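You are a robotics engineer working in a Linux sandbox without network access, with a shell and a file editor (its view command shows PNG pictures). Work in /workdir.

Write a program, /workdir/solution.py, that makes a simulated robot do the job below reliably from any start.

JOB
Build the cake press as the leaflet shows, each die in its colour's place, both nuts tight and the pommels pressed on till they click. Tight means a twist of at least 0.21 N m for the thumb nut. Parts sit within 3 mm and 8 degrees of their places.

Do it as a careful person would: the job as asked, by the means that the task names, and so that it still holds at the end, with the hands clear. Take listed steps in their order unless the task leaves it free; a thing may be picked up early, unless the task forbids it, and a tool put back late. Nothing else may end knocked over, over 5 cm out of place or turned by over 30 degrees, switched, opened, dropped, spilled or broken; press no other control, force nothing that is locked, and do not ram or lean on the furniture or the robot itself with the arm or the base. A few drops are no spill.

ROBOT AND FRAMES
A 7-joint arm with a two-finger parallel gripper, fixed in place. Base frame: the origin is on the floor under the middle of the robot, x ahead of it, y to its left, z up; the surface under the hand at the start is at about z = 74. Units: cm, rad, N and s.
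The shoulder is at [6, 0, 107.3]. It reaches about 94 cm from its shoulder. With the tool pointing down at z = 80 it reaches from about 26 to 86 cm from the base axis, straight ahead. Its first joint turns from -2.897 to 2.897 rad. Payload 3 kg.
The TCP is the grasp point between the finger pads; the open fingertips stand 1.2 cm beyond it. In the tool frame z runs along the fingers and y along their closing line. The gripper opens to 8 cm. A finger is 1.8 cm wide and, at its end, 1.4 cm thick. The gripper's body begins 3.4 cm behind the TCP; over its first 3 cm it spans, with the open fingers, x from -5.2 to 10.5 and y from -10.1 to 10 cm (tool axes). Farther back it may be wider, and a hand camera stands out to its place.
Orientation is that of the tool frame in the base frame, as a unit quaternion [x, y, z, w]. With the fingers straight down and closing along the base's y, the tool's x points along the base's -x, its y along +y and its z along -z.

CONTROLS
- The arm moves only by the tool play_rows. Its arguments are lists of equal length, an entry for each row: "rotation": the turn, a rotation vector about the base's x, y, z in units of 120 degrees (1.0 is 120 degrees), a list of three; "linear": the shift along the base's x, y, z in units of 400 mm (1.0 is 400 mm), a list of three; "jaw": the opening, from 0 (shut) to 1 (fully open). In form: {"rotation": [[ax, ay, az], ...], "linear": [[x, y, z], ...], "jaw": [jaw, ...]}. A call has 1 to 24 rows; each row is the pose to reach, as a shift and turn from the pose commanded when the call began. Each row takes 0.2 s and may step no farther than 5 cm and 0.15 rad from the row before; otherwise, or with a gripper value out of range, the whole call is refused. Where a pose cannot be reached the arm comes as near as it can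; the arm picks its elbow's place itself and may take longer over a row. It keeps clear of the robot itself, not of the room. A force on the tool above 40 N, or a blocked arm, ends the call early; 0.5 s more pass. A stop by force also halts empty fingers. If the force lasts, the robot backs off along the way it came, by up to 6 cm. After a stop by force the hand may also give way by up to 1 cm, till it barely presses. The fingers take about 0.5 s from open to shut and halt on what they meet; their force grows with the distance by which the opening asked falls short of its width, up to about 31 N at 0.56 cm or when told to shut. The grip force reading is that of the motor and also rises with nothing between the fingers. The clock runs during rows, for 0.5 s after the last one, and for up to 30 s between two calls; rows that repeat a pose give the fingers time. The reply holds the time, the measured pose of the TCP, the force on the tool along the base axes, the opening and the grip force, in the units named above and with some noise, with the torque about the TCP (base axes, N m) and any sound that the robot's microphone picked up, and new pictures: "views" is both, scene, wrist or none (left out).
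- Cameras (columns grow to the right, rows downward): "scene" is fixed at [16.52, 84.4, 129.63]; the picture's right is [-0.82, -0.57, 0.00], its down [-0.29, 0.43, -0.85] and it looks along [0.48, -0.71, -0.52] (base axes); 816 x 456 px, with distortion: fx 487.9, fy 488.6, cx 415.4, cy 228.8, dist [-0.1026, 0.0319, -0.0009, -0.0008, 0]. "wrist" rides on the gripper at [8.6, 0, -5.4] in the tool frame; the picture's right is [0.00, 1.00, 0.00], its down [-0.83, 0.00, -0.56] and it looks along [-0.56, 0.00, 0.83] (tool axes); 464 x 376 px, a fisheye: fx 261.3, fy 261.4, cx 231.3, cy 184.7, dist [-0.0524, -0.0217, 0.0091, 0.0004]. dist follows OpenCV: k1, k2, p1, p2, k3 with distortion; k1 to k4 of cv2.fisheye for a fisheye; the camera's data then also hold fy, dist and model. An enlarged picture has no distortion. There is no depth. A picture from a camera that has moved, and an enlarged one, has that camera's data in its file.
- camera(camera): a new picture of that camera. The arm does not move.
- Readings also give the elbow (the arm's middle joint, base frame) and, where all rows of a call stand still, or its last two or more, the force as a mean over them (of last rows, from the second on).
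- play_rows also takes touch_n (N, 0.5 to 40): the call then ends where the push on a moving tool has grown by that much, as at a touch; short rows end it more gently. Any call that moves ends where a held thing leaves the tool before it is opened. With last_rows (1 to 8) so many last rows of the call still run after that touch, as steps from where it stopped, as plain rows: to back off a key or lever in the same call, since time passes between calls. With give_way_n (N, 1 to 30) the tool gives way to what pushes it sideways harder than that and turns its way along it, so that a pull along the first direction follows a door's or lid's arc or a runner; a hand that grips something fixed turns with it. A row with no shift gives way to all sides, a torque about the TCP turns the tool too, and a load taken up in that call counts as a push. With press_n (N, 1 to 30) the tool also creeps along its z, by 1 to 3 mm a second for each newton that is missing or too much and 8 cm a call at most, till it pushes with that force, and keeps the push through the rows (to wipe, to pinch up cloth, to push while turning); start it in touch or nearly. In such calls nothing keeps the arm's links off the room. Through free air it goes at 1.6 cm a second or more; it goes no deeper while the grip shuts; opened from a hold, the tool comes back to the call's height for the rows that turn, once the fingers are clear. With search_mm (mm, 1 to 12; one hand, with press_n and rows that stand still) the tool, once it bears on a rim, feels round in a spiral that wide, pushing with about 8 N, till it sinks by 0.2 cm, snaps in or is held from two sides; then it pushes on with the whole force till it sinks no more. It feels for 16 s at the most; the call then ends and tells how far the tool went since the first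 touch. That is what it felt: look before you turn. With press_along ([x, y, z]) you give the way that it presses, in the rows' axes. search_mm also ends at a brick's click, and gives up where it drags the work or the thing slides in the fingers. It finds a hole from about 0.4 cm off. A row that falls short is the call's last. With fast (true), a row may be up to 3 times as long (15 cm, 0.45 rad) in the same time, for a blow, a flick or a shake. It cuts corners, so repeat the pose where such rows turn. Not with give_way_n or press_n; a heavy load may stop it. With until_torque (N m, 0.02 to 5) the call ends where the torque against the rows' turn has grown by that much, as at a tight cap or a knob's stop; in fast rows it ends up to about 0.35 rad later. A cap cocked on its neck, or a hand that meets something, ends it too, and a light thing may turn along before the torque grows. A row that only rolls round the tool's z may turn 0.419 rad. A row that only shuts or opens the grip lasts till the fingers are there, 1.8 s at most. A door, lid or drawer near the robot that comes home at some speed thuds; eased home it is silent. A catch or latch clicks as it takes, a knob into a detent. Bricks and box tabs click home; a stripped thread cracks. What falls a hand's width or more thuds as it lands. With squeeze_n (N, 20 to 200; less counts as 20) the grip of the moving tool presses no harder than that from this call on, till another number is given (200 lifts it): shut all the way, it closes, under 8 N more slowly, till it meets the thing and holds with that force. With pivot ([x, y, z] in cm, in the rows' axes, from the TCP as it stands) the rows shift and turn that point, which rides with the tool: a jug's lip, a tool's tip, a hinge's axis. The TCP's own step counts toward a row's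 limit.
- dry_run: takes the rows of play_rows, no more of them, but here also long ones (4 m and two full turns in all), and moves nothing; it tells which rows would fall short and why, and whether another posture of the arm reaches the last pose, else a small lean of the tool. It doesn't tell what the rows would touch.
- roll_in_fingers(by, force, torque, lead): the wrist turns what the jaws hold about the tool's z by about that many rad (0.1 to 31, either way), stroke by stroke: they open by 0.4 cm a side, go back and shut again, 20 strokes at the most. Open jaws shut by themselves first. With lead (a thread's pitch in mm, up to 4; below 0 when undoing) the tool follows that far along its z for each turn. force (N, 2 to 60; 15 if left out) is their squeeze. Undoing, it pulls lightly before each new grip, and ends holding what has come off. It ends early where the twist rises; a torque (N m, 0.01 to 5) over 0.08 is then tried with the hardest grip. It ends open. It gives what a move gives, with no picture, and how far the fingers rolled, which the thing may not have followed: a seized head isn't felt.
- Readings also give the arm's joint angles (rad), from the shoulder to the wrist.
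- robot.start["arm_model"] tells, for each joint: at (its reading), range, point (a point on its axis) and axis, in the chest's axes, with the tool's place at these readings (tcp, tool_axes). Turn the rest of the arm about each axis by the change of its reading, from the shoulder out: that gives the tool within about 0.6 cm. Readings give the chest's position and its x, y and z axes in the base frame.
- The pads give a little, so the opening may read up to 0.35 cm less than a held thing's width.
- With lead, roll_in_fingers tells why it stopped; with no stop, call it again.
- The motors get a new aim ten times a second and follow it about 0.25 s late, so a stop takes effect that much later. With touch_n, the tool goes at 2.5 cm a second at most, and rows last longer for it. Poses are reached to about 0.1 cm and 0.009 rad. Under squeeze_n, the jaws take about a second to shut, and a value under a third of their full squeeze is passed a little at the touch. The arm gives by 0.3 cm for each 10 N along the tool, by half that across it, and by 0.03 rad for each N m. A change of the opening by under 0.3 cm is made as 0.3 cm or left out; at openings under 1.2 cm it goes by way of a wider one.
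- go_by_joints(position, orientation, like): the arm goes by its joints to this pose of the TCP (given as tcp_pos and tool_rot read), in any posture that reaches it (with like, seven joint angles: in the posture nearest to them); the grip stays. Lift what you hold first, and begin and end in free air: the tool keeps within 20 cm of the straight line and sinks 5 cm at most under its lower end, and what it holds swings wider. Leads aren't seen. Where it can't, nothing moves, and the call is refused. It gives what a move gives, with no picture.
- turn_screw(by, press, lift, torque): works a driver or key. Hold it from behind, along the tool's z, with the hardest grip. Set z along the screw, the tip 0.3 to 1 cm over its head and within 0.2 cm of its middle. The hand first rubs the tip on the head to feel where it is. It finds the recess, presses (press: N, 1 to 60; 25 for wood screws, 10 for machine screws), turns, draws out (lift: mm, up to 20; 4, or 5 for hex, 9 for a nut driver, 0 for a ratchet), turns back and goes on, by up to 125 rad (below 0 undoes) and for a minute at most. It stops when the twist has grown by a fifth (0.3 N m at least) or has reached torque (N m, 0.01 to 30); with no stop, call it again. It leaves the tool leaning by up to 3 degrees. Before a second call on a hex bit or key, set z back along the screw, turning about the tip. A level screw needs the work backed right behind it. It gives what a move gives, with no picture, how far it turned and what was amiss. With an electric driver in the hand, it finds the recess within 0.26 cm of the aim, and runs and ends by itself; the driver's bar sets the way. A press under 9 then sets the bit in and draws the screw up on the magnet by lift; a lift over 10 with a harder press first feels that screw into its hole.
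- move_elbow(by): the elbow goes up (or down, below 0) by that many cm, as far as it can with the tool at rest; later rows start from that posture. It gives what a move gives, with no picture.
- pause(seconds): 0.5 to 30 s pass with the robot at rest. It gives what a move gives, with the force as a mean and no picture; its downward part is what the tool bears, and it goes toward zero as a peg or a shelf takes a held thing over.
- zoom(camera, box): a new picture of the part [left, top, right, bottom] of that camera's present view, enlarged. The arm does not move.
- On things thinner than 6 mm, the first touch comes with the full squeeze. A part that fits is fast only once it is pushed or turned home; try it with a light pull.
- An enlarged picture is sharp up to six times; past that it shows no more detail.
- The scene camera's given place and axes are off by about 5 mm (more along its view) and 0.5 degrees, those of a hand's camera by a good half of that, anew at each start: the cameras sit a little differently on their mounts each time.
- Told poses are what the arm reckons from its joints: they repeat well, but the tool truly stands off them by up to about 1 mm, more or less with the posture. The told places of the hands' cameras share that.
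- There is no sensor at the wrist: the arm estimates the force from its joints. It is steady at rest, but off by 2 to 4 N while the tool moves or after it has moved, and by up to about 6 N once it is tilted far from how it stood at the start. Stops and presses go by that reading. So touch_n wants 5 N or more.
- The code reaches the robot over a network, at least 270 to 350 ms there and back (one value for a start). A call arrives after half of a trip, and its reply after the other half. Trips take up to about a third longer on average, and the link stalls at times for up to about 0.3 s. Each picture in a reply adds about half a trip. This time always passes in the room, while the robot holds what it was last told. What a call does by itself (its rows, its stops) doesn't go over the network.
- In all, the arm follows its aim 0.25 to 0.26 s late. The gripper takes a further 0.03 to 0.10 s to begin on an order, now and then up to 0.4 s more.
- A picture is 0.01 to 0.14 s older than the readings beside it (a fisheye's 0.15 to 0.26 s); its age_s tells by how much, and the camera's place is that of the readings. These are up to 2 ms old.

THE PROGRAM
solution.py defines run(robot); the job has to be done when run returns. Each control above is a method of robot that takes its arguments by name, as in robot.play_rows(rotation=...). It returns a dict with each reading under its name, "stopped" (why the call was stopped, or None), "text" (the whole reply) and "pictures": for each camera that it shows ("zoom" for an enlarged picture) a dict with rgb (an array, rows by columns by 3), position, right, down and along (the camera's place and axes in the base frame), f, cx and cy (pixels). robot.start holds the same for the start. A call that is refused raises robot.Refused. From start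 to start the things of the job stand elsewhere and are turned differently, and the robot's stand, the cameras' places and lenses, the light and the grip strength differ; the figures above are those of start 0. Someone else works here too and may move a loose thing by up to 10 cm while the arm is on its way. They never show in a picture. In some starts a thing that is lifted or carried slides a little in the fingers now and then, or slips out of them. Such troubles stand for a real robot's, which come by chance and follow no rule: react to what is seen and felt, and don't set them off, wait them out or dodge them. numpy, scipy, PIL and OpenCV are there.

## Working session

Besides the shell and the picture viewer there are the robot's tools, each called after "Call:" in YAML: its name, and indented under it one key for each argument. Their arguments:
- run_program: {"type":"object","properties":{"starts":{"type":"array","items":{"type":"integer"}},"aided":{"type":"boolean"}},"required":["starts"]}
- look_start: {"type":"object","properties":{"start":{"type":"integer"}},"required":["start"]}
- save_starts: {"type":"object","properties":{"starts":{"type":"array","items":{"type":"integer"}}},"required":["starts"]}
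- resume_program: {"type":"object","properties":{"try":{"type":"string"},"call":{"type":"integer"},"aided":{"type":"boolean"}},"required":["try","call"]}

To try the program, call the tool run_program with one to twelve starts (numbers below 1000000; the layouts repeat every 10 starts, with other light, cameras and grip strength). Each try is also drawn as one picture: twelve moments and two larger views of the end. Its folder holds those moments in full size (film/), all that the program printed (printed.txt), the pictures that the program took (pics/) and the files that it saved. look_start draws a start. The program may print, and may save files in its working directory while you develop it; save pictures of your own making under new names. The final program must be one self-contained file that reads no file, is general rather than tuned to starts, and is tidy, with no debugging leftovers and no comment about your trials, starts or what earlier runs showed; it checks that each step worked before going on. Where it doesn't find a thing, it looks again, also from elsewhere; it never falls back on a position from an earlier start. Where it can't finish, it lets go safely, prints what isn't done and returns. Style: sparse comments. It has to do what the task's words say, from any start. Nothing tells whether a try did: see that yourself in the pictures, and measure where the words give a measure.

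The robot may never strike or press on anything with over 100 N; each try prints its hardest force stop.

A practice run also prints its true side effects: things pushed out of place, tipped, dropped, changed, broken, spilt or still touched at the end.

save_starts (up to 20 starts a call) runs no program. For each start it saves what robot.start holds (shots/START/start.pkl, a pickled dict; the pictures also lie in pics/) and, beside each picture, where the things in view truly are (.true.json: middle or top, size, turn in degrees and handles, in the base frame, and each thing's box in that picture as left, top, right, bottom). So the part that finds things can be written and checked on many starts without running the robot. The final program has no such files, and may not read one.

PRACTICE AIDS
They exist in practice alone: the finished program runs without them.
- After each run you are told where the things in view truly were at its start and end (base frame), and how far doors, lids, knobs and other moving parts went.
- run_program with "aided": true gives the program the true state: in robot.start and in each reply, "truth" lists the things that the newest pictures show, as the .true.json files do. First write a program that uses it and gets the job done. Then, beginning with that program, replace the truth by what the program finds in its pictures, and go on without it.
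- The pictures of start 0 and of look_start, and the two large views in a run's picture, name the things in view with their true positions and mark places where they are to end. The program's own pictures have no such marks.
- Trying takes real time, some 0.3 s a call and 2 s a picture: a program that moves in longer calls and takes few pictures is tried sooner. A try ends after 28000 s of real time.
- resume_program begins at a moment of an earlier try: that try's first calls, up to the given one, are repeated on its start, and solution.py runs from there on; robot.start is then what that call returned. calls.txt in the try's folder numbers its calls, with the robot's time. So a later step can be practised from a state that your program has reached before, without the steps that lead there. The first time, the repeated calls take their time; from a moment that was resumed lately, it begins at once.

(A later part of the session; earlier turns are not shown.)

View /tmp/m0.png

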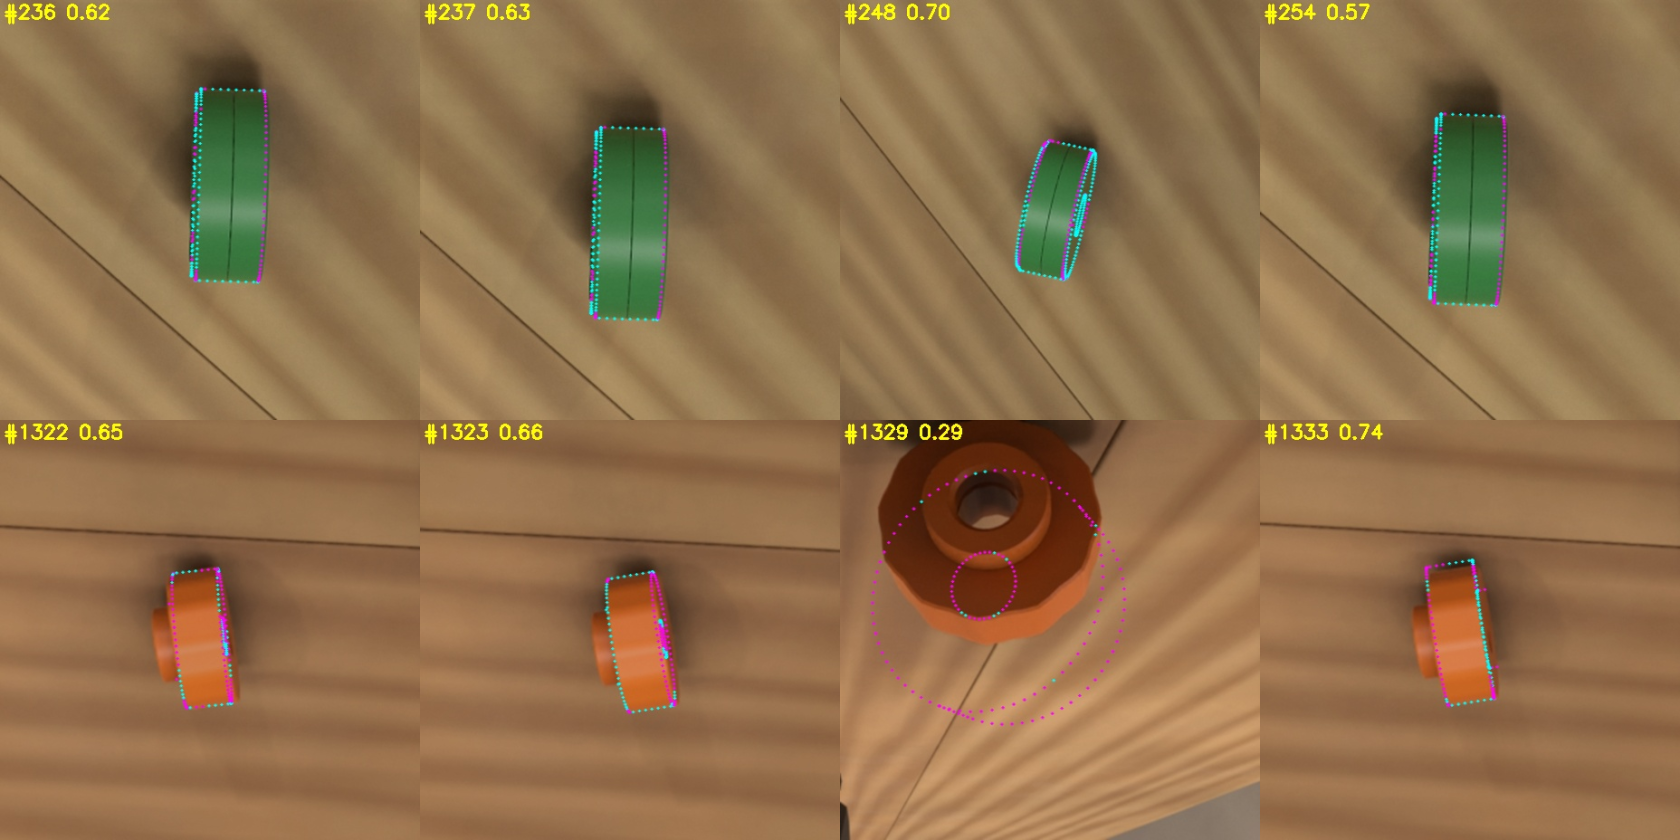

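```bash
cd /workdir; wc -l src/*.py; cat src/g_room.py
```

```text
   112 src/a_geom.py
    87 src/b_shapes.py
    92 src/c_parts.py
   132 src/d_view.py
   112 src/e_map.py
   143 src/f_arm.py
   203 src/g_room.py
    68 src/h_eye.py
   306 src/i_bench.py
   368 src/j_handle.py
   301 src/k_job.py
  1924 total


def hand_boxes(opening):
    """Fingers, body, cable box, camera, its stalk and wrist, as (low, high) corners in the tool frame."""
    w = opening / 2
    fingers = [box for side in (1, -1) for box in (((-0.9, side * w, -0.6), (0.9, side * (w + 1.4), 1.2)),
                                                   ((-1.1, side * w, -3.4), (1.1, side * (w + 2.5), -0.6)))]
    return np.sort(fingers + [((-2.1, -10.3, -10.3), (2.1, 10.3, -3.3)), ((-5.3, -1.7, -10), (-2, 1.7, -4.2)),
                              ((7, -1.3, -10), (10.9, 1.3, -4.3)), ((2, -1.3, -10), (7.5, 1.3, -6)),
                              ((-5, -5, -28), (5, 5, -10))], axis=1)


@dataclass(eq=False)
class Thing:
    kind: Kind
    pose: Pose
    fitted: bool = False
    stray: bool = False   # it may have fallen or been knocked, so it may lie any way up
    support: float = 1.0
    perched: bool = False  # it lies on other things

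    @property
    def middle(self):
        return self.pose.out(self.kind.height / 2 * Z)

    @property
    def fallen(self):
        return self.pose.tilt > 0.3

    def outline(self):
        """Points all over it that the hand must keep off, in its own frame."""
        kind = self.kind
        if not kind.length:
            return kind.shape.rings()
        if kind is REST:
            battens = grid((X, 0.7, 0.7), (Y, 3.3, 0.55)) + kind.height * Z
            return np.vstack([battens - 11.25 * X, battens + 11.25 * X, grid((X, 10, 1), (Y, 0.8, 0.8)) + 0.3 * Z])
        top = grid((X, kind.length / 2, kind.length / 30), (Y, kind.width / 2, kind.width / 6)) + kind.height * Z
        if kind is STAND:
            pegs = grid((X, PITCH, PITCH)) + PEG.height * Z
            return np.vstack([top, pegs, POST.rings() + SPAN * X, POST.rings() - SPAN * X])
        if kind is PLATE:
            holes = grid((X, PITCH, PITCH)) + kind.height * Z
            top = np.vstack([top[cKDTree(holes).query(top)[0] > 2.5], *(circle(2.5, hole, 16)[0] for hole in holes)])
        return np.vstack([top, top - kind.height * Z])

    def points(self):
        return self.pose.out(self.outline())

    def covers(self, points, margin):
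        kind = self.kind
        if kind.length:
            local = np.abs(self.pose.into(points))
            return (local[..., 0] < kind.length / 2 + margin) & (local[..., 1] < kind.width / 2 + margin)
        reach = max(kind.shape.radius, kind.height / 2 * np.sin(self.pose.tilt))
        return np.linalg.norm((points - self.middle)[..., :2], axis=-1) < reach + margin


class Room:
    """What stands where: the parts, and whatever else hides the table's wood."""
    CELL = 0.5

    def __init__(self, arm, table):
        self.arm, self.table, self.things, self.phantoms = arm, table, [], []
        reach = np.arange(-110, 110, self.CELL)
        self.cells = np.dstack([*np.meshgrid(reach, reach), np.zeros((len(reach),) * 2)]) + level(arm.shoulder, 0)
        self.seen, self.wood = np.zeros((2, *self.cells.shape[:2]), bool)
        self.clutter = self.card = np.zeros((0, 3))

    def learn(self, ground):
        self.seen |= ground.at(self.cells + self.table * Z, ground.inside) > 0.5
        self.wood |= ground.at(self.cells + self.table * Z, ground.wood) > 0.5
        known = np.any([self.under(thing) for thing in self.things], 0)
        depth = ndimage.distance_transform_edt(self.seen & ~self.wood & ~known) * self.CELL
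        depth = np.where(depth > 0.6, ndimage.maximum_filter(depth, 3), 0)
        depth[np.linalg.norm(self.cells - level(self.arm.shoulder, 0), axis=2) < 40] = 0
        cells, depth = self.cells[::3, ::3], ndimage.maximum_filter(depth, 2)[::3, ::3]
        self.clutter = (cells + (self.table + np.minimum(2.5 * depth, 26))[..., None] * Z)[depth > 0]

    def find_card(self):
        """The leaflet's card leans back from a straight gap in the wood."""
        def weights(u, v):
            along, ends = np.abs(v) < CARD_WIDTH / 2, np.abs(np.abs(v) - CARD_WIDTH / 2 - 1) < 1
            before, behind = np.abs(u + 1) < 1, np.abs(u - 1.5) < 1.5
            return (1, along & behind), (-0.5, ends & behind), (-0.5, along & before)

        known = np.any([thing.covers(self.cells + self.table * Z, 0) for thing in self.things], 0)
        gaps = np.where(self.seen & ~known, ~self.wood, 0.5)
        score, cell, yaw = best_patch(gaps, self.CELL, CARD_WIDTH / 2 + 3, np.radians(np.arange(-90, 91)), weights)
        note('card', score, self.cells[cell], np.degrees(yaw))
        if score > 0.7:
            face = grid((X, CARD_HEIGHT / 2, CARD_HEIGHT / 24), (Y, CARD_WIDTH / 2, 1.5)) + CARD_HEIGHT / 2 * X
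            self.card = Pose(level(self.cells[cell], self.table), turn(yaw * Z) @ turn(-CARD_SLOPE * Y)).out(face)

    def under(self, thing):
        return thing.covers(self.cells + self.table * Z, 1.5)

    def is_new(self, thing):
        return not any(np.linalg.norm(thing.middle - other.middle) < 1.5 for other in self.things + self.phantoms)

    def enter(self, thing):
        if thing:
            self.things.append(thing)

    def strike(self, thing):
        self.things = [other for other in self.things if other is not thing]
        self.wood |= self.under(thing)

    def loose(self, kind):
        return [thing for thing in self.things if thing.kind is kind and not thing.fitted]

    def movables(self):
        return [thing for thing in self.things if not thing.fitted and thing.kind not in (STAND, REST)]

    def lacks(self, kind):
        return sum(thing.kind is kind for thing in self.things) < kind.count

    def wooden(self, points, mask=None):
        cells = np.rint((points - self.cells[0, 0]) / self.CELL).astype(int).clip(0, len(self.cells) - 1)
        return (self.wood if mask is None else mask)[cells[..., 1], cells[..., 0]]

    def familiar(self, points):
        """Whether points lie within reach, and on a wide stretch of wood or on a known thing."""
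        mask = ndimage.binary_opening(np.any([self.wood, *map(self.under, self.things)], 0), iterations=2)
        return self.wooden(points, mask) & (np.linalg.norm((points - self.arm.shoulder)[..., :2], axis=-1) < 95)

    def perches(self, eye, place):
        """Where the line of sight to a place passes over the tops of things."""
        spots = {}
        for thing in self.things:
            top = thing.pose.p[2] + thing.kind.height
            spot = level(place + (eye - place) * (top - self.table) / (eye[2] - self.table - 1.3), top)
            if thing.kind is not PLUNGERS and thing.covers(spot, 2):
                spots[round((top - self.table) / 1.5)] = spot
        return list(spots.values())

    def sight_gap(self, eye, place):
        """By how much the line of sight to a place on the table clears the press."""
        points = self.obstacles(self.movables(), False) - place
        way = unit(eye - place)
        return np.linalg.norm(np.cross(points[points[:, 2] > 3], way), axis=1).min(initial=20)

    def open_table(self):
        """A function that tells how far points lie from all things and from the rim of the wood."""
        rim = self.cells[ndimage.binary_dilation(self.wood) & ~self.wood]
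        tree = cKDTree(np.vstack([rim, self.obstacles()])[:, :2])
        return lambda points: (tree.query(points[:, :2])[0] * self.wooden(points)).min()

    def obstacles(self, but=(), others=True):
        known = [thing.points() for thing in self.things if thing not in but]
        return np.vstack(known + [self.card, self.clutter] * others)

    @contextmanager
    def imagining(self, added, removed=()):
        things, self.things = self.things, [t for t in self.things if t not in removed] + added
        yield
        self.things = things

    def clearance(self, pose, boxes, points):
        """Distance from the hand, with all that lies behind it, and from the forearm to the points."""
        local = pose.into(points)
        local = local[(np.abs(local[:, :2]) < 24).all(1) & (local[:, 2] > -30)]
        outside = np.maximum(boxes[:, :1] - local, local - boxes[:, 1:])
        outside[..., 2] = local[:, 2] - boxes[:, 1:, 2]
        gaps = np.linalg.norm(np.maximum(outside, 0), axis=2) + np.minimum(outside.max(2), 0)
        forearm, ends, thick = self.arm.limbs(pose)
        away = points[points[:, 2] > ends[:, 2].min() - thick - 4] - ends[:, None]
        away -= np.clip(away @ forearm, -25, 0)[..., None] * forearm
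        return min(gaps.min(initial=20), np.linalg.norm(away, axis=2).min(initial=40) - thick)

    def best(self, choices, boxes, but=(), margin=0.15, spare=0.0, graze=0.0):
        """Of (pose, cost) choices, the one in reach that leaves the hand most room; None if none is safe."""
        known, hull, scored = self.obstacles(but, False), corners(boxes), []
        for pose, cost in choices:
            lowest = pose.out(hull)[:, 2].min()
            if lowest > self.table + 0.08 and self.arm.reaches(pose, spare):
                room = min(self.clearance(pose, boxes, known[known[:, 2] > lowest - 0.03]),
                           self.clearance(pose, boxes, self.card) + graze)
                if room > margin:
                    doubt = np.clip(self.clearance(pose, boxes, self.clutter), 0, 3)
                    scored.append((2 * np.sqrt(min(room, 1.8)) + np.sqrt(doubt) - cost, pose))
        return max(scored, key=lambda s: s[0])[1] if scored else None

    def lifted(self, pose, boxes, points, margin, floor=0.0):
        """The pose, raised until the boxes are margin from the points and floor above the table."""
        pose = pose.moved(max(self.table + floor - pose.out(corners(boxes))[:, 2].min(), 0) * Z)
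        points = points[np.linalg.norm((points - pose.p)[:, :2], axis=1) < 45]
        while pose.p[2] < self.table + 36 and self.clearance(pose, boxes, points) < margin:
            pose = pose.moved(Z)
        return pose

    def route(self, stops, boxes, points, margin, floor):
        """Poses from above the first stop to above the last that pass over everything."""
        stops, stances = [self.arm.stance(stop) for stop in stops], []
        for a, b in zip(stops, stops[1:]):
            change = np.abs(b - a) * [1, max(a[0], b[0]), 0, 14, 20, 20]
            stances += list(np.linspace(a, b, int(np.linalg.norm(change) / 2) + 1, endpoint=False))
        stances = np.array(stances + stops[-1:])
        for stance in stances:
            stance[2] = self.lifted(self.arm.posed(stance), boxes, points, margin, floor).p[2]
        heights, order = ndimage.maximum_filter1d(stances[:, 2], 3), np.arange(len(stances))
        stances[:, 2] = (heights - 1.5 * np.abs(order - order[:, None])).max(1)
        return [self.arm.posed(stance) for stance in stances]
```

```bash
cd /workdir; cat src/h_eye.py src/i_bench.py
```

```text
class Eye:
    """The wrist camera."""
    WIDE = (110, 8, 354, 252)

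    def __init__(self, arm):
        self.arm, picture = arm, arm.robot.start['pictures']['wrist']
        self.lens = np.array([[picture['f'], 0, picture['cx']], [0, picture['fy'], picture['cy']], [0, 0, 1]])
        self.distortion, self.size = np.array(picture['dist'], float), np.array(np.shape(picture['rgb'])[1::-1])
        told = self.told(picture)
        self.axes = arm.pose.R.T @ told.R
        self.mount = Pose(told.into(picture['position']))

    def told(self, picture):
        """The camera's told axes, set at the TCP."""
        axes = Rotation.from_matrix(np.array([picture['right'], picture['down'], picture['along']]).T)
        return Pose(self.arm.pose.p, axes.as_matrix())

    @property
    def in_tool(self):
        return Pose(np.zeros(3), self.axes) @ self.mount

    def look(self, points=None):
        """An enlarged picture of the points, or a wide one."""
        hand, box = self.arm.pose, self.WIDE
        if points is not None:
            rays = (hand @ self.in_tool).into(points)
            rays[:, 2] = np.maximum(rays[:, 2], 0.3 * np.linalg.norm(rays, axis=1))
            uv = cv2.fisheye.projectPoints(rays[None], np.zeros(3), np.zeros(3), self.lens, self.distortion)[0][0]
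            low, high = (np.clip(corner, 4, self.size - 4) for corner in (uv.min(0), uv.max(0)))
            half = np.clip((high - low).max() / 2, 36, 150)
            middle = np.clip((low + high) / 2, half, self.size - half)
            box = (*(middle - half), *(middle + half))
        picture = self.arm.ask('zoom', camera='wrist', box=[float(side) for side in box])['pictures']['zoom']
        boxes = hand_boxes(self.arm.opening)[:6] + [[-0.08], [0.08]]
        eye = self.in_tool.p

        def hidden(places):
            rays = hand.into(places) - eye
            cuts = (boxes[:, :, None] - eye) / np.where(np.abs(rays) < 1e-9, 1e-9, rays)
            enter, leave = cuts.min(1).max(-1), cuts.max(1).min(-1)
            return ((enter < np.minimum(leave, 1)) & (leave > 0)).any(0)

        return View(picture, self.told(picture) @ self.mount, hidden)

    def calibrate(self, sights, base):
        """Finds the camera's mount and the base's pose from (view, base as fitted in it) pairs."""
        cuts = []
        for view, pose in sights:
            points, normals = view.edges(BASE, pose)
            offsets, weights = view.offsets(points, normals, 2)
            good = (weights > 0.4) & (np.abs(offsets) < view.pixel(points))
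            planes = normals[good] @ view.pose.R
            marks = view.pose.into(points + normals * offsets[:, None])[good]
            cuts.append((view.pose, pose.into(points[good]), planes, (planes * marks).sum(1)))

        def poses(x):
            return Pose(x[:3], turn(x[3:6] / 20)), base.moved([x[6], x[7], 0], x[8] / 20 * Z)

        def misses(x):
            error, pose = poses(x)
            return np.concatenate([((camera @ error).into(pose.out(points)) * planes).sum(1) - depths
                                   for camera, points, planes, depths in cuts] + [0.05 * x])

        error, pose = poses(least_squares(misses, np.zeros(9), loss='soft_l1', f_scale=0.03).x)
        self.mount = self.mount @ error
        return pose


class Bench:
    """Gets about over the table and finds things on it."""

    def __init__(self, robot):
        self.arm = Arm(robot)
        self.eye = Eye(self.arm)
        self.room = Room(self.arm, 74.0)
        self.base = self.held = None
        self.surveyed = False

    def boxes(self):
        load = [(self.held.points().min(0), self.held.points().max(0))] if self.held else []
        return np.array([*hand_boxes(max(self.arm.opening, self.arm.jaw)), *load])

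    def travel(self, goal, via=()):
        """Goes over everything to the goal; what is left of the way down near things is felt."""
        limits = self.boxes(), self.room.obstacles(), 2.0, 5.0 if self.held else 11.3
        near = self.room.lifted(goal, *limits)
        self.arm.go(*self.room.route([self.arm.aim, *via, goal], *limits), near, step=3.0 if self.held else 4.5)
        if near.p[2] > goal.p[2] + 0.01:
            self.arm.creep(goal)

    def sight_gap(self, hand, place, enough):
        return min(self.room.sight_gap(hand.out(self.eye.in_tool.p), place), enough)

    def all_round(self, point):
        """Choices of the hand's turn at a point, the middling ones first."""
        return [(self.arm.at(point, twist), 0.1 * abs(twist - 0.3) + 0.2 * (twist > 2.9))
                for twist in np.radians(np.arange(-100, 191, 5))]

    def wide_view(self, pose):
        self.travel(pose)
        self.arm.raise_elbow()
        return Ground(self.eye.look(), self.room.table)

    def overview(self, radius, bearing):
        """A wide picture from high up, with the camera at this radius."""
        pose = self.arm.at(level(self.arm.shoulder + radius * heading(bearing), 0), lean=np.radians(-10))
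        return self.wide_view(pose.moved(level(pose.p, self.room.table + 45) - pose.out(self.eye.in_tool.p)))

    def look_over(self, place):
        """A wide picture of the table round a place, from a side on which the press does not hide it."""
        arm, room, place, hands = self.arm, self.room, level(place, self.room.table), []
        for twist in (0, np.pi / 2, -np.pi / 2, np.pi):
            spot = place + 9 * arm.at(place, twist).R[:, 0]
            radius = np.clip(apart(spot, arm.shoulder), 30, 72)
            spot = level(arm.shoulder + radius * heading(arm.bearing(spot)), room.table + 27)
            hands.append(room.lifted(arm.at(spot, twist), self.boxes(), room.obstacles(), 3))
        return self.wide_view(max(hands, key=lambda hand: self.sight_gap(hand, place, 2.5)))

    def tour(self, shift=0.0):
        """The places from which overviews show the whole table."""
        middle = self.arm.bearing(self.base.pose.p) + shift
        return [(radius, middle + np.radians(angle))
                for radius, angles in ((27, (-50, 0, 50)), (58, (56, 28, 0, -28, -56))) for angle in angles]

    def find_base(self):
        start, best = np.clip(self.arm.bearing(self.arm.pose.p), -0.9, 0.9) * 0.6, (0.0, None)
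        self.arm.go(self.arm.pose.moved(max(self.room.table + 38 - self.arm.pose.p[2], 0) * Z))
        for radius, step in itertools.product((50, 30), (0, -1, 1, -2, 2, -3, 3)):
            ground = self.overview(radius, start + 0.5 * step * (1 if start > 0 else -1))
            best = max(best, ground.slab(STAND), key=lambda found: found[0])
            if best[0] > 0.75:
                break
        if best[0] < 0.5:
            raise Trouble('the base was not found')
        self.base = Thing(STAND, best[1])
        self.room.things = [self.base]

    def see_base(self, shape, pose, reach, spin):
        view = self.eye.look(Thing(STAND, pose).points())
        for thing in self.room.things:
            if thing.fitted:
                view.cover(thing.points())
        return view, *search(view, shape, pose.spun(spin, 0.012), [1, 1, 0.5, 0.01, 0.01, 0.03],
                             [(X, reach), (Y, reach)], 0.15)

    def gauge(self):
        """Finds the base, feels how high it is, and calibrates the camera on it."""
        self.find_base()
        arm, base = self.arm, self.base
        self.travel(arm.at(base.pose.p - 4 * heading(arm.bearing(base.pose.p)) + 32 * Z))
        sights = [self.see_base(BASE, base.pose.moved(0, spin * Z), 2.5, 0.048) for spin in (0, np.pi)]
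        view, pose, support = max(sights, key=lambda sight: sight[2])
        if support < 0.4:
            raise Trouble('the base does not look as the leaflet shows it')
        margins = view.sample(view.rgb, pose.out([grid((X, 3, 1)) + y * Y for y in (-3.8, 3.8)]))
        base.pose = Pose(pose.p, turn((pose.yaw + np.pi * np.argmax(margins.mean(1) @ [1, 0, -1])) * Z))
        base.pose.p[2] = self.feel(base.pose.out([0, 2.5, 0]))
        self.room.table = base.pose.p[2] - BASE_THICK
        sights = []
        for twist, along, height in ((-90, 0, 19), (-45, 6, 28), (0, -9, 19), (0, 9, 19), (0, 0, 32),
                                     (45, -6, 28), (90, 0, 19), (135, 6, 24), (180, -6, 19)):
            goal = arm.at(base.pose.out([along, 0, height]), np.radians(twist))
            goal = goal.moved(3 * goal.R[:, 0])
            if arm.reaches(goal, 1):
                self.travel(goal)
                view, pose, support = self.see_base(BASE, base.pose, 0.9, 0.012)
                sights += [(view, pose)] * (support > 0.45)
        if len(sights) < 5:
            raise Trouble('the camera could not be calibrated')
        base.pose = self.eye.calibrate(sights, base.pose)
        note('calibrated', len(sights), self.eye.in_tool.p, np.degrees(turn_of(self.eye.mount.R)), base.pose.p, np.degrees(base.pose.yaw))

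    def feel(self, point):
        """Touches a level face with the shut fingertips and returns its height."""
        arm = self.arm
        goal = self.room.best(self.all_round(point + 1.4 * Z), hand_boxes(0))
        if not goal:
            raise Trouble('the base is out of reach')
        arm.grip(0)
        self.travel(goal.moved(1.4 * Z))
        touched = arm.follow([goal.moved(-2.3 * Z)], 0.08, touch_n=5)
        height = arm.pose.p[2] - 1.2
        note('feel', touched, arm.pose.p, arm.reading['wrist_force'], point)
        arm.go(goal.moved(4 * Z))
        arm.jaw = 8.0
        if not touched:
            raise Trouble('the base was not felt where it was seen')
        return height

    def measure_base(self, pose, reach, spin):
        """The base's pose near a guess, from a picture of each of its sides; None if it is not there."""
        views, guesses = [], [pose]
        for twist in (0, np.pi):
            goal = self.arm.at(pose.p + 26 * Z, twist)
            self.travel(goal.moved(3 * goal.R[:, 0]))
            view, found, _ = self.see_base(BASE_RIM, pose, reach, spin)
            views.append(view)
            guesses.append(Pose(level(found.p, pose.p[2]), turn(found.yaw * Z)))
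        pose, support = max((fit(views, BASE_RIM, guess, [1, 1, 0, 0, 0, 0.03]) for guess in guesses),
                            key=lambda found: found[1])
        note('base support', support)
        return pose if support > 0.55 else None

    def follow_base(self):
        """Finds the base anew, in case it has been shifted with what is on it."""
        arm, old = self.arm, self.base.pose
        pose = self.measure_base(old, 0.45, 0.012)
        if not pose:
            _, guess = self.overview(apart(old.p, arm.shoulder) - 4, arm.bearing(old.p)).slab(STAND)
            if apart(guess.p, old.p) < 15:
                spin = wrap(guess.yaw - old.yaw, np.pi)
                pose = self.measure_base(old.moved(level(guess.p - old.p, 0), spin * Z), 1.8, 0.06)
        if not pose:
            raise Trouble('the base was not found again')
        note('base again', pose.p - old.p, np.degrees(pose.yaw - old.yaw))
        if np.greater(pose.gap(old), (0.12, 0.006)).any():
            for thing in self.room.things:
                if thing.fitted or thing is self.base:
                    thing.pose = pose @ old.inverse() @ thing.pose

    def flat_guesses(self, view, kind, place, tilts, reach):
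        """For each tilt, the part that fits best on the table near a place."""
        for tilt in np.radians(tilts):
            poses = kind.postures(place, tilt, 14)
            pose, support = search(view, kind.shape, poses, [1, 1, 0.08, 0, 0, 0.2 * (len(poses) > 1)],
                                   [(X, reach), (Y, reach)], reach / 9)
            yield Thing(kind, pose, stray=self.surveyed, support=support)

    def perched_guesses(self, view, kind, place, reach):
        """The parts that fit best at any tilt, on the table or on the things in the line of sight to a place."""
        shifts, rough, tried = grid((X, reach, 0.25), (Y, reach, 0.25)), [], []
        for spot in (place + 0.3 * Z, *self.room.perches(view.pose.p, place)):
            for pose in (pose for tilt in np.linspace(0, np.pi, 13) for pose in kind.postures(spot, tilt, 9)):
                scores = view.match(kind.shape, pose, shifts, 0.25)
                rough.append((scores.max(), pose.moved(shifts[scores.argmax()])))
        for _, pose in sorted(rough, key=lambda found: -found[0]):
            if len(tried) < 8 and not any(np.linalg.norm(pose.p - other.p) < 0.4 * kind.height
                                          and pose.R[:, 2] @ other.R[:, 2] > 0.93 for other in tried):
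                tried.append(pose)
                near = [pose @ Pose(kind.height / 2 * (Z - turn(tip)[:, 2]), turn(tip))
                        for tip in grid((X, 0.15, 0.05), (Y, 0.15, 0.05))]
                pose, support = max(search(view, kind.shape, near, LOOSE, [(X, 0.4), (Y, 0.4)], 0.1),
                                    fit([view], kind.shape, pose, LOOSE, reaches=(14, 9, 5, 3, 2, 2)),
                                    key=lambda found: found[1])
                yield Thing(kind, pose, stray=True, support=support, perched=True)

    def likeliest(self, things, view):
        """The guesses that are no known things, by how many more of their edges show than chance would give."""
        def evidence(thing):
            chance = 0.5 if thing.perched else 1 if self.base.covers(thing.pose.p, -0.5) else 0.45
            return (thing.support - chance) * len(view.edges(thing.kind.shape, thing.pose)[0])

        note('  ranked', [(t.kind.name, round(np.degrees(t.pose.tilt)), round(t.support, 2), round(evidence(t)), *['^'] * t.perched, t.middle) for t in sorted(things, key=evidence, reverse=True)[:3]])
        return sorted((t for t in things if evidence(t) > 15 and self.room.is_new(t)), key=evidence, reverse=True)

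    def sunk(self, thing):
        """Whether a part would have to be in the table or in the base to lie so."""
        points = thing.points()
        return (points[:, 2] < self.room.table + BASE_THICK * self.base.covers(points, -0.4) - 0.5).any()

    def cross_check(self, view, things):
        """Fits guesses anew with a second picture from one side, which tells how high they lie."""
        arm, room, home, middle = self.arm, self.room, self.arm.aim, things[0].middle
        hands = [home.moved(9 * way) for way in heading(np.arange(8) * np.pi / 4)]
        hand = max(hands, key=lambda h: (arm.reaches(h, 1), self.sight_gap(h, middle, 3),
                                         -apart(h.out(-6 * X), middle)))
        self.travel(room.lifted(hand, self.boxes(), room.obstacles(), 3))
        other = self.eye.look(np.vstack([t.points() + shift for t in things for shift in ball(0 * Z, 1.2)]))
        self.travel(home)
        for thing in things:
            shape, views = thing.kind.shape, (view, other)
            shifts = grid((unit(view.pose.p - thing.middle), 2.4 * thing.perched, 0.15))
            pose = thing.pose.moved(shifts[other.match(shape, thing.pose, shifts, 0.15).argmax()])
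            thing.pose, _ = fit(views, shape, pose, LOOSE if thing.perched else [1, 1, 0.08, 0, 0, 0])
            thing.support = np.mean([fit([v], shape, thing.pose, [0.05] * 3 + [0] * 3)[1] for v in views])
        return self.likeliest([thing for thing in things if not self.sunk(thing)], view)

    def inspect(self, kinds, place, least=0.45):
        """Looks closely at a place on the table and returns the part that is there, or None.
        At first all parts stand upright; one that turns up later may lie any way up, and on other things."""
        stray = self.surveyed
        reach = max(1.5, kinds[0].height / 4) if stray else 0.9
        view = self.eye.look(np.vstack([ball(place + k.height / 2 * Z, 0.9 + k.shape.radius) for k in kinds]
                                       + [ball(place + k.height * Z, 1.4) for k in kinds]
                                       + [ball(place + Z, reach + k.size + k.lead) for k in kinds if stray]))
        note('inspect', place, [k.name for k in kinds])
        things = self.likeliest([thing for kind in kinds for thing in
                                 self.flat_guesses(view, kind, place, kind.rests if stray else (0,), reach)], view)
        if stray and not (things and things[0].support > 0.8):
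            things += [thing for kind in kinds for thing in self.perched_guesses(view, kind, place, reach)]
            things = self.likeliest(things, view)[:6]
            things = things and self.cross_check(view, things)
        return things[0] if things and things[0].support > least else None

    def sight(self, thing, reach):
        """Fits a loose part anew in a close picture."""
        kind, pose, axes = thing.kind, thing.pose, [(X, reach), (Y, reach)]
        view = self.eye.look(np.vstack([thing.points() + shift for shift in ball(0 * Z, reach + 0.3)]))
        if not kind.length:
            lying = 0.3 < pose.tilt < 2.9
            spread = [1, 1, 0.02 if thing.stray else 0.1, *[0.05 * thing.perched] * 2, 0.2 * lying]
            return search(view, kind.shape, pose.spun(0.3 * lying, 0.1), spread, axes, 0.07)
        spread = [1, 1, 0.3, 0.1 * thing.perched, 0.05 * thing.perched, 0.04]
        found = search(view, kind.shape, pose.spun(0.048, 0.012), spread, axes, 0.12, pose.R)
        if found[1] < 0.8:
            # After a fall it may lie higher or lower, with an end or a side on something.
            ray = (view.pose.p - pose.p) / (view.pose.p - pose.p)[2]
            poses = [pose.moved(rise * ray, spin) for rise in (-1.2, -0.6, 0, 0.7, 1.5, 2.5, 3.5, 5, 6.5)
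                     for spin in grid((pose.R[:, 0], 0.25, 0.25), (pose.R[:, 1], 0.06 + max(rise, 0) / 20, 0.06),
                                      (Z, 0.06, 0.03))]
            other = search(view, kind.shape, poses, LOOSE, axes, 0.26, pose.R)
            if other[1] > found[1] + 0.03:
                found, thing.perched = other, True
        return found

    def take_stock(self, ground):
        """Brings the room up to date with a wide picture."""
        room, sightings, tried = self.room, ground.rounds(), []
        for kind in filter(room.lacks, (PLATE, BAR)):
            score, pose = ground.slab(kind)
            thing = Thing(kind, pose, support=float(score > 0.72))
            if self.surveyed and score > 0.4:
                thing.pose, thing.support = self.sight(thing, 1.3)
                note('slab', kind.name, score, thing.support, thing.pose, thing.perched)
            room.things += [thing] * (thing.support > 0.6)
        for thing in [t for t in room.things if self.surveyed and t.kind in ROUND and not t.fitted and not t.stray]:
            there = any(kind is thing.kind and apart(place, thing.pose.p) < 1 for _, kind, place in sightings)
            if not there and ground.view.shows(thing.points(), 12).all():
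                room.strike(thing)
                room.enter(self.inspect([thing.kind], thing.pose.p))
        for score, _, place in sightings:
            known = any(t.covers(place, 0.3) for t in room.things) or any(apart(place, p) < 2 for p in tried)
            if score < 0.52 or known:
                continue
            tried.append(place)
            kinds = list(dict.fromkeys(k for s, k, p in sightings if apart(p, place) < 1.2 and s > score - 0.15))
            if not self.surveyed or room.wooden(place):
                room.enter(self.inspect(kinds, place))
            elif any(map(room.lacks, kinds)):
                room.enter(self.inspect(kinds, place, 0.7))
        for kind in filter(room.lacks, ROUND if self.surveyed else ()):
            for place in self.suspects(ground, kind):
                if room.lacks(kind):
                    room.enter(self.inspect([kind], place, 0.55))
        room.learn(ground)

    def suspects(self, ground, kind):
        """Places in a wide picture where a missing part may lie, the ones nearest to its middle first."""
        room, eye, places = self.room, ground.view.pose.p, []
        circles = [place for rise in (1.2, 2.4) for score, _, place in ground.rounds([kind], rise)
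                   if score > 0.5 and room.familiar(place) and room.perches(eye, place)]
        known = [ground.foot(ground.drawn(thing.pose.out(kind.face[1] * Z)), kind.face[1])
                 for thing in room.things if thing.kind is kind]
        where = room.familiar(ground.points)
        if len(room.card):
            where &= ~ground.behind(room.card)
        for place in ground.patches(kind, where, room.things) + circles:
            places += [place] * all(apart(place, other) > 1.2 for other in places + known)
        return sorted(places, key=lambda place: apart(place, ground.middle))[:8]

    def survey(self):
        """Looks over the whole table, a second time if a part is lacking, and keeps the best finds of each kind."""
        room = self.room
        for shift in (0, 0.25):
            for stop in self.tour(shift) if any(map(room.lacks, (*ROUND, PLATE, BAR))) else ():
                self.take_stock(self.overview(*stop))
        for kind in ROUND:
            for thing in sorted(room.loose(kind), key=lambda t: -t.support)[kind.count:]:
                note('pruned', kind.name, thing.pose.p, thing.support)
                room.things.remove(thing)
        room.find_card()
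        self.surveyed = True
```

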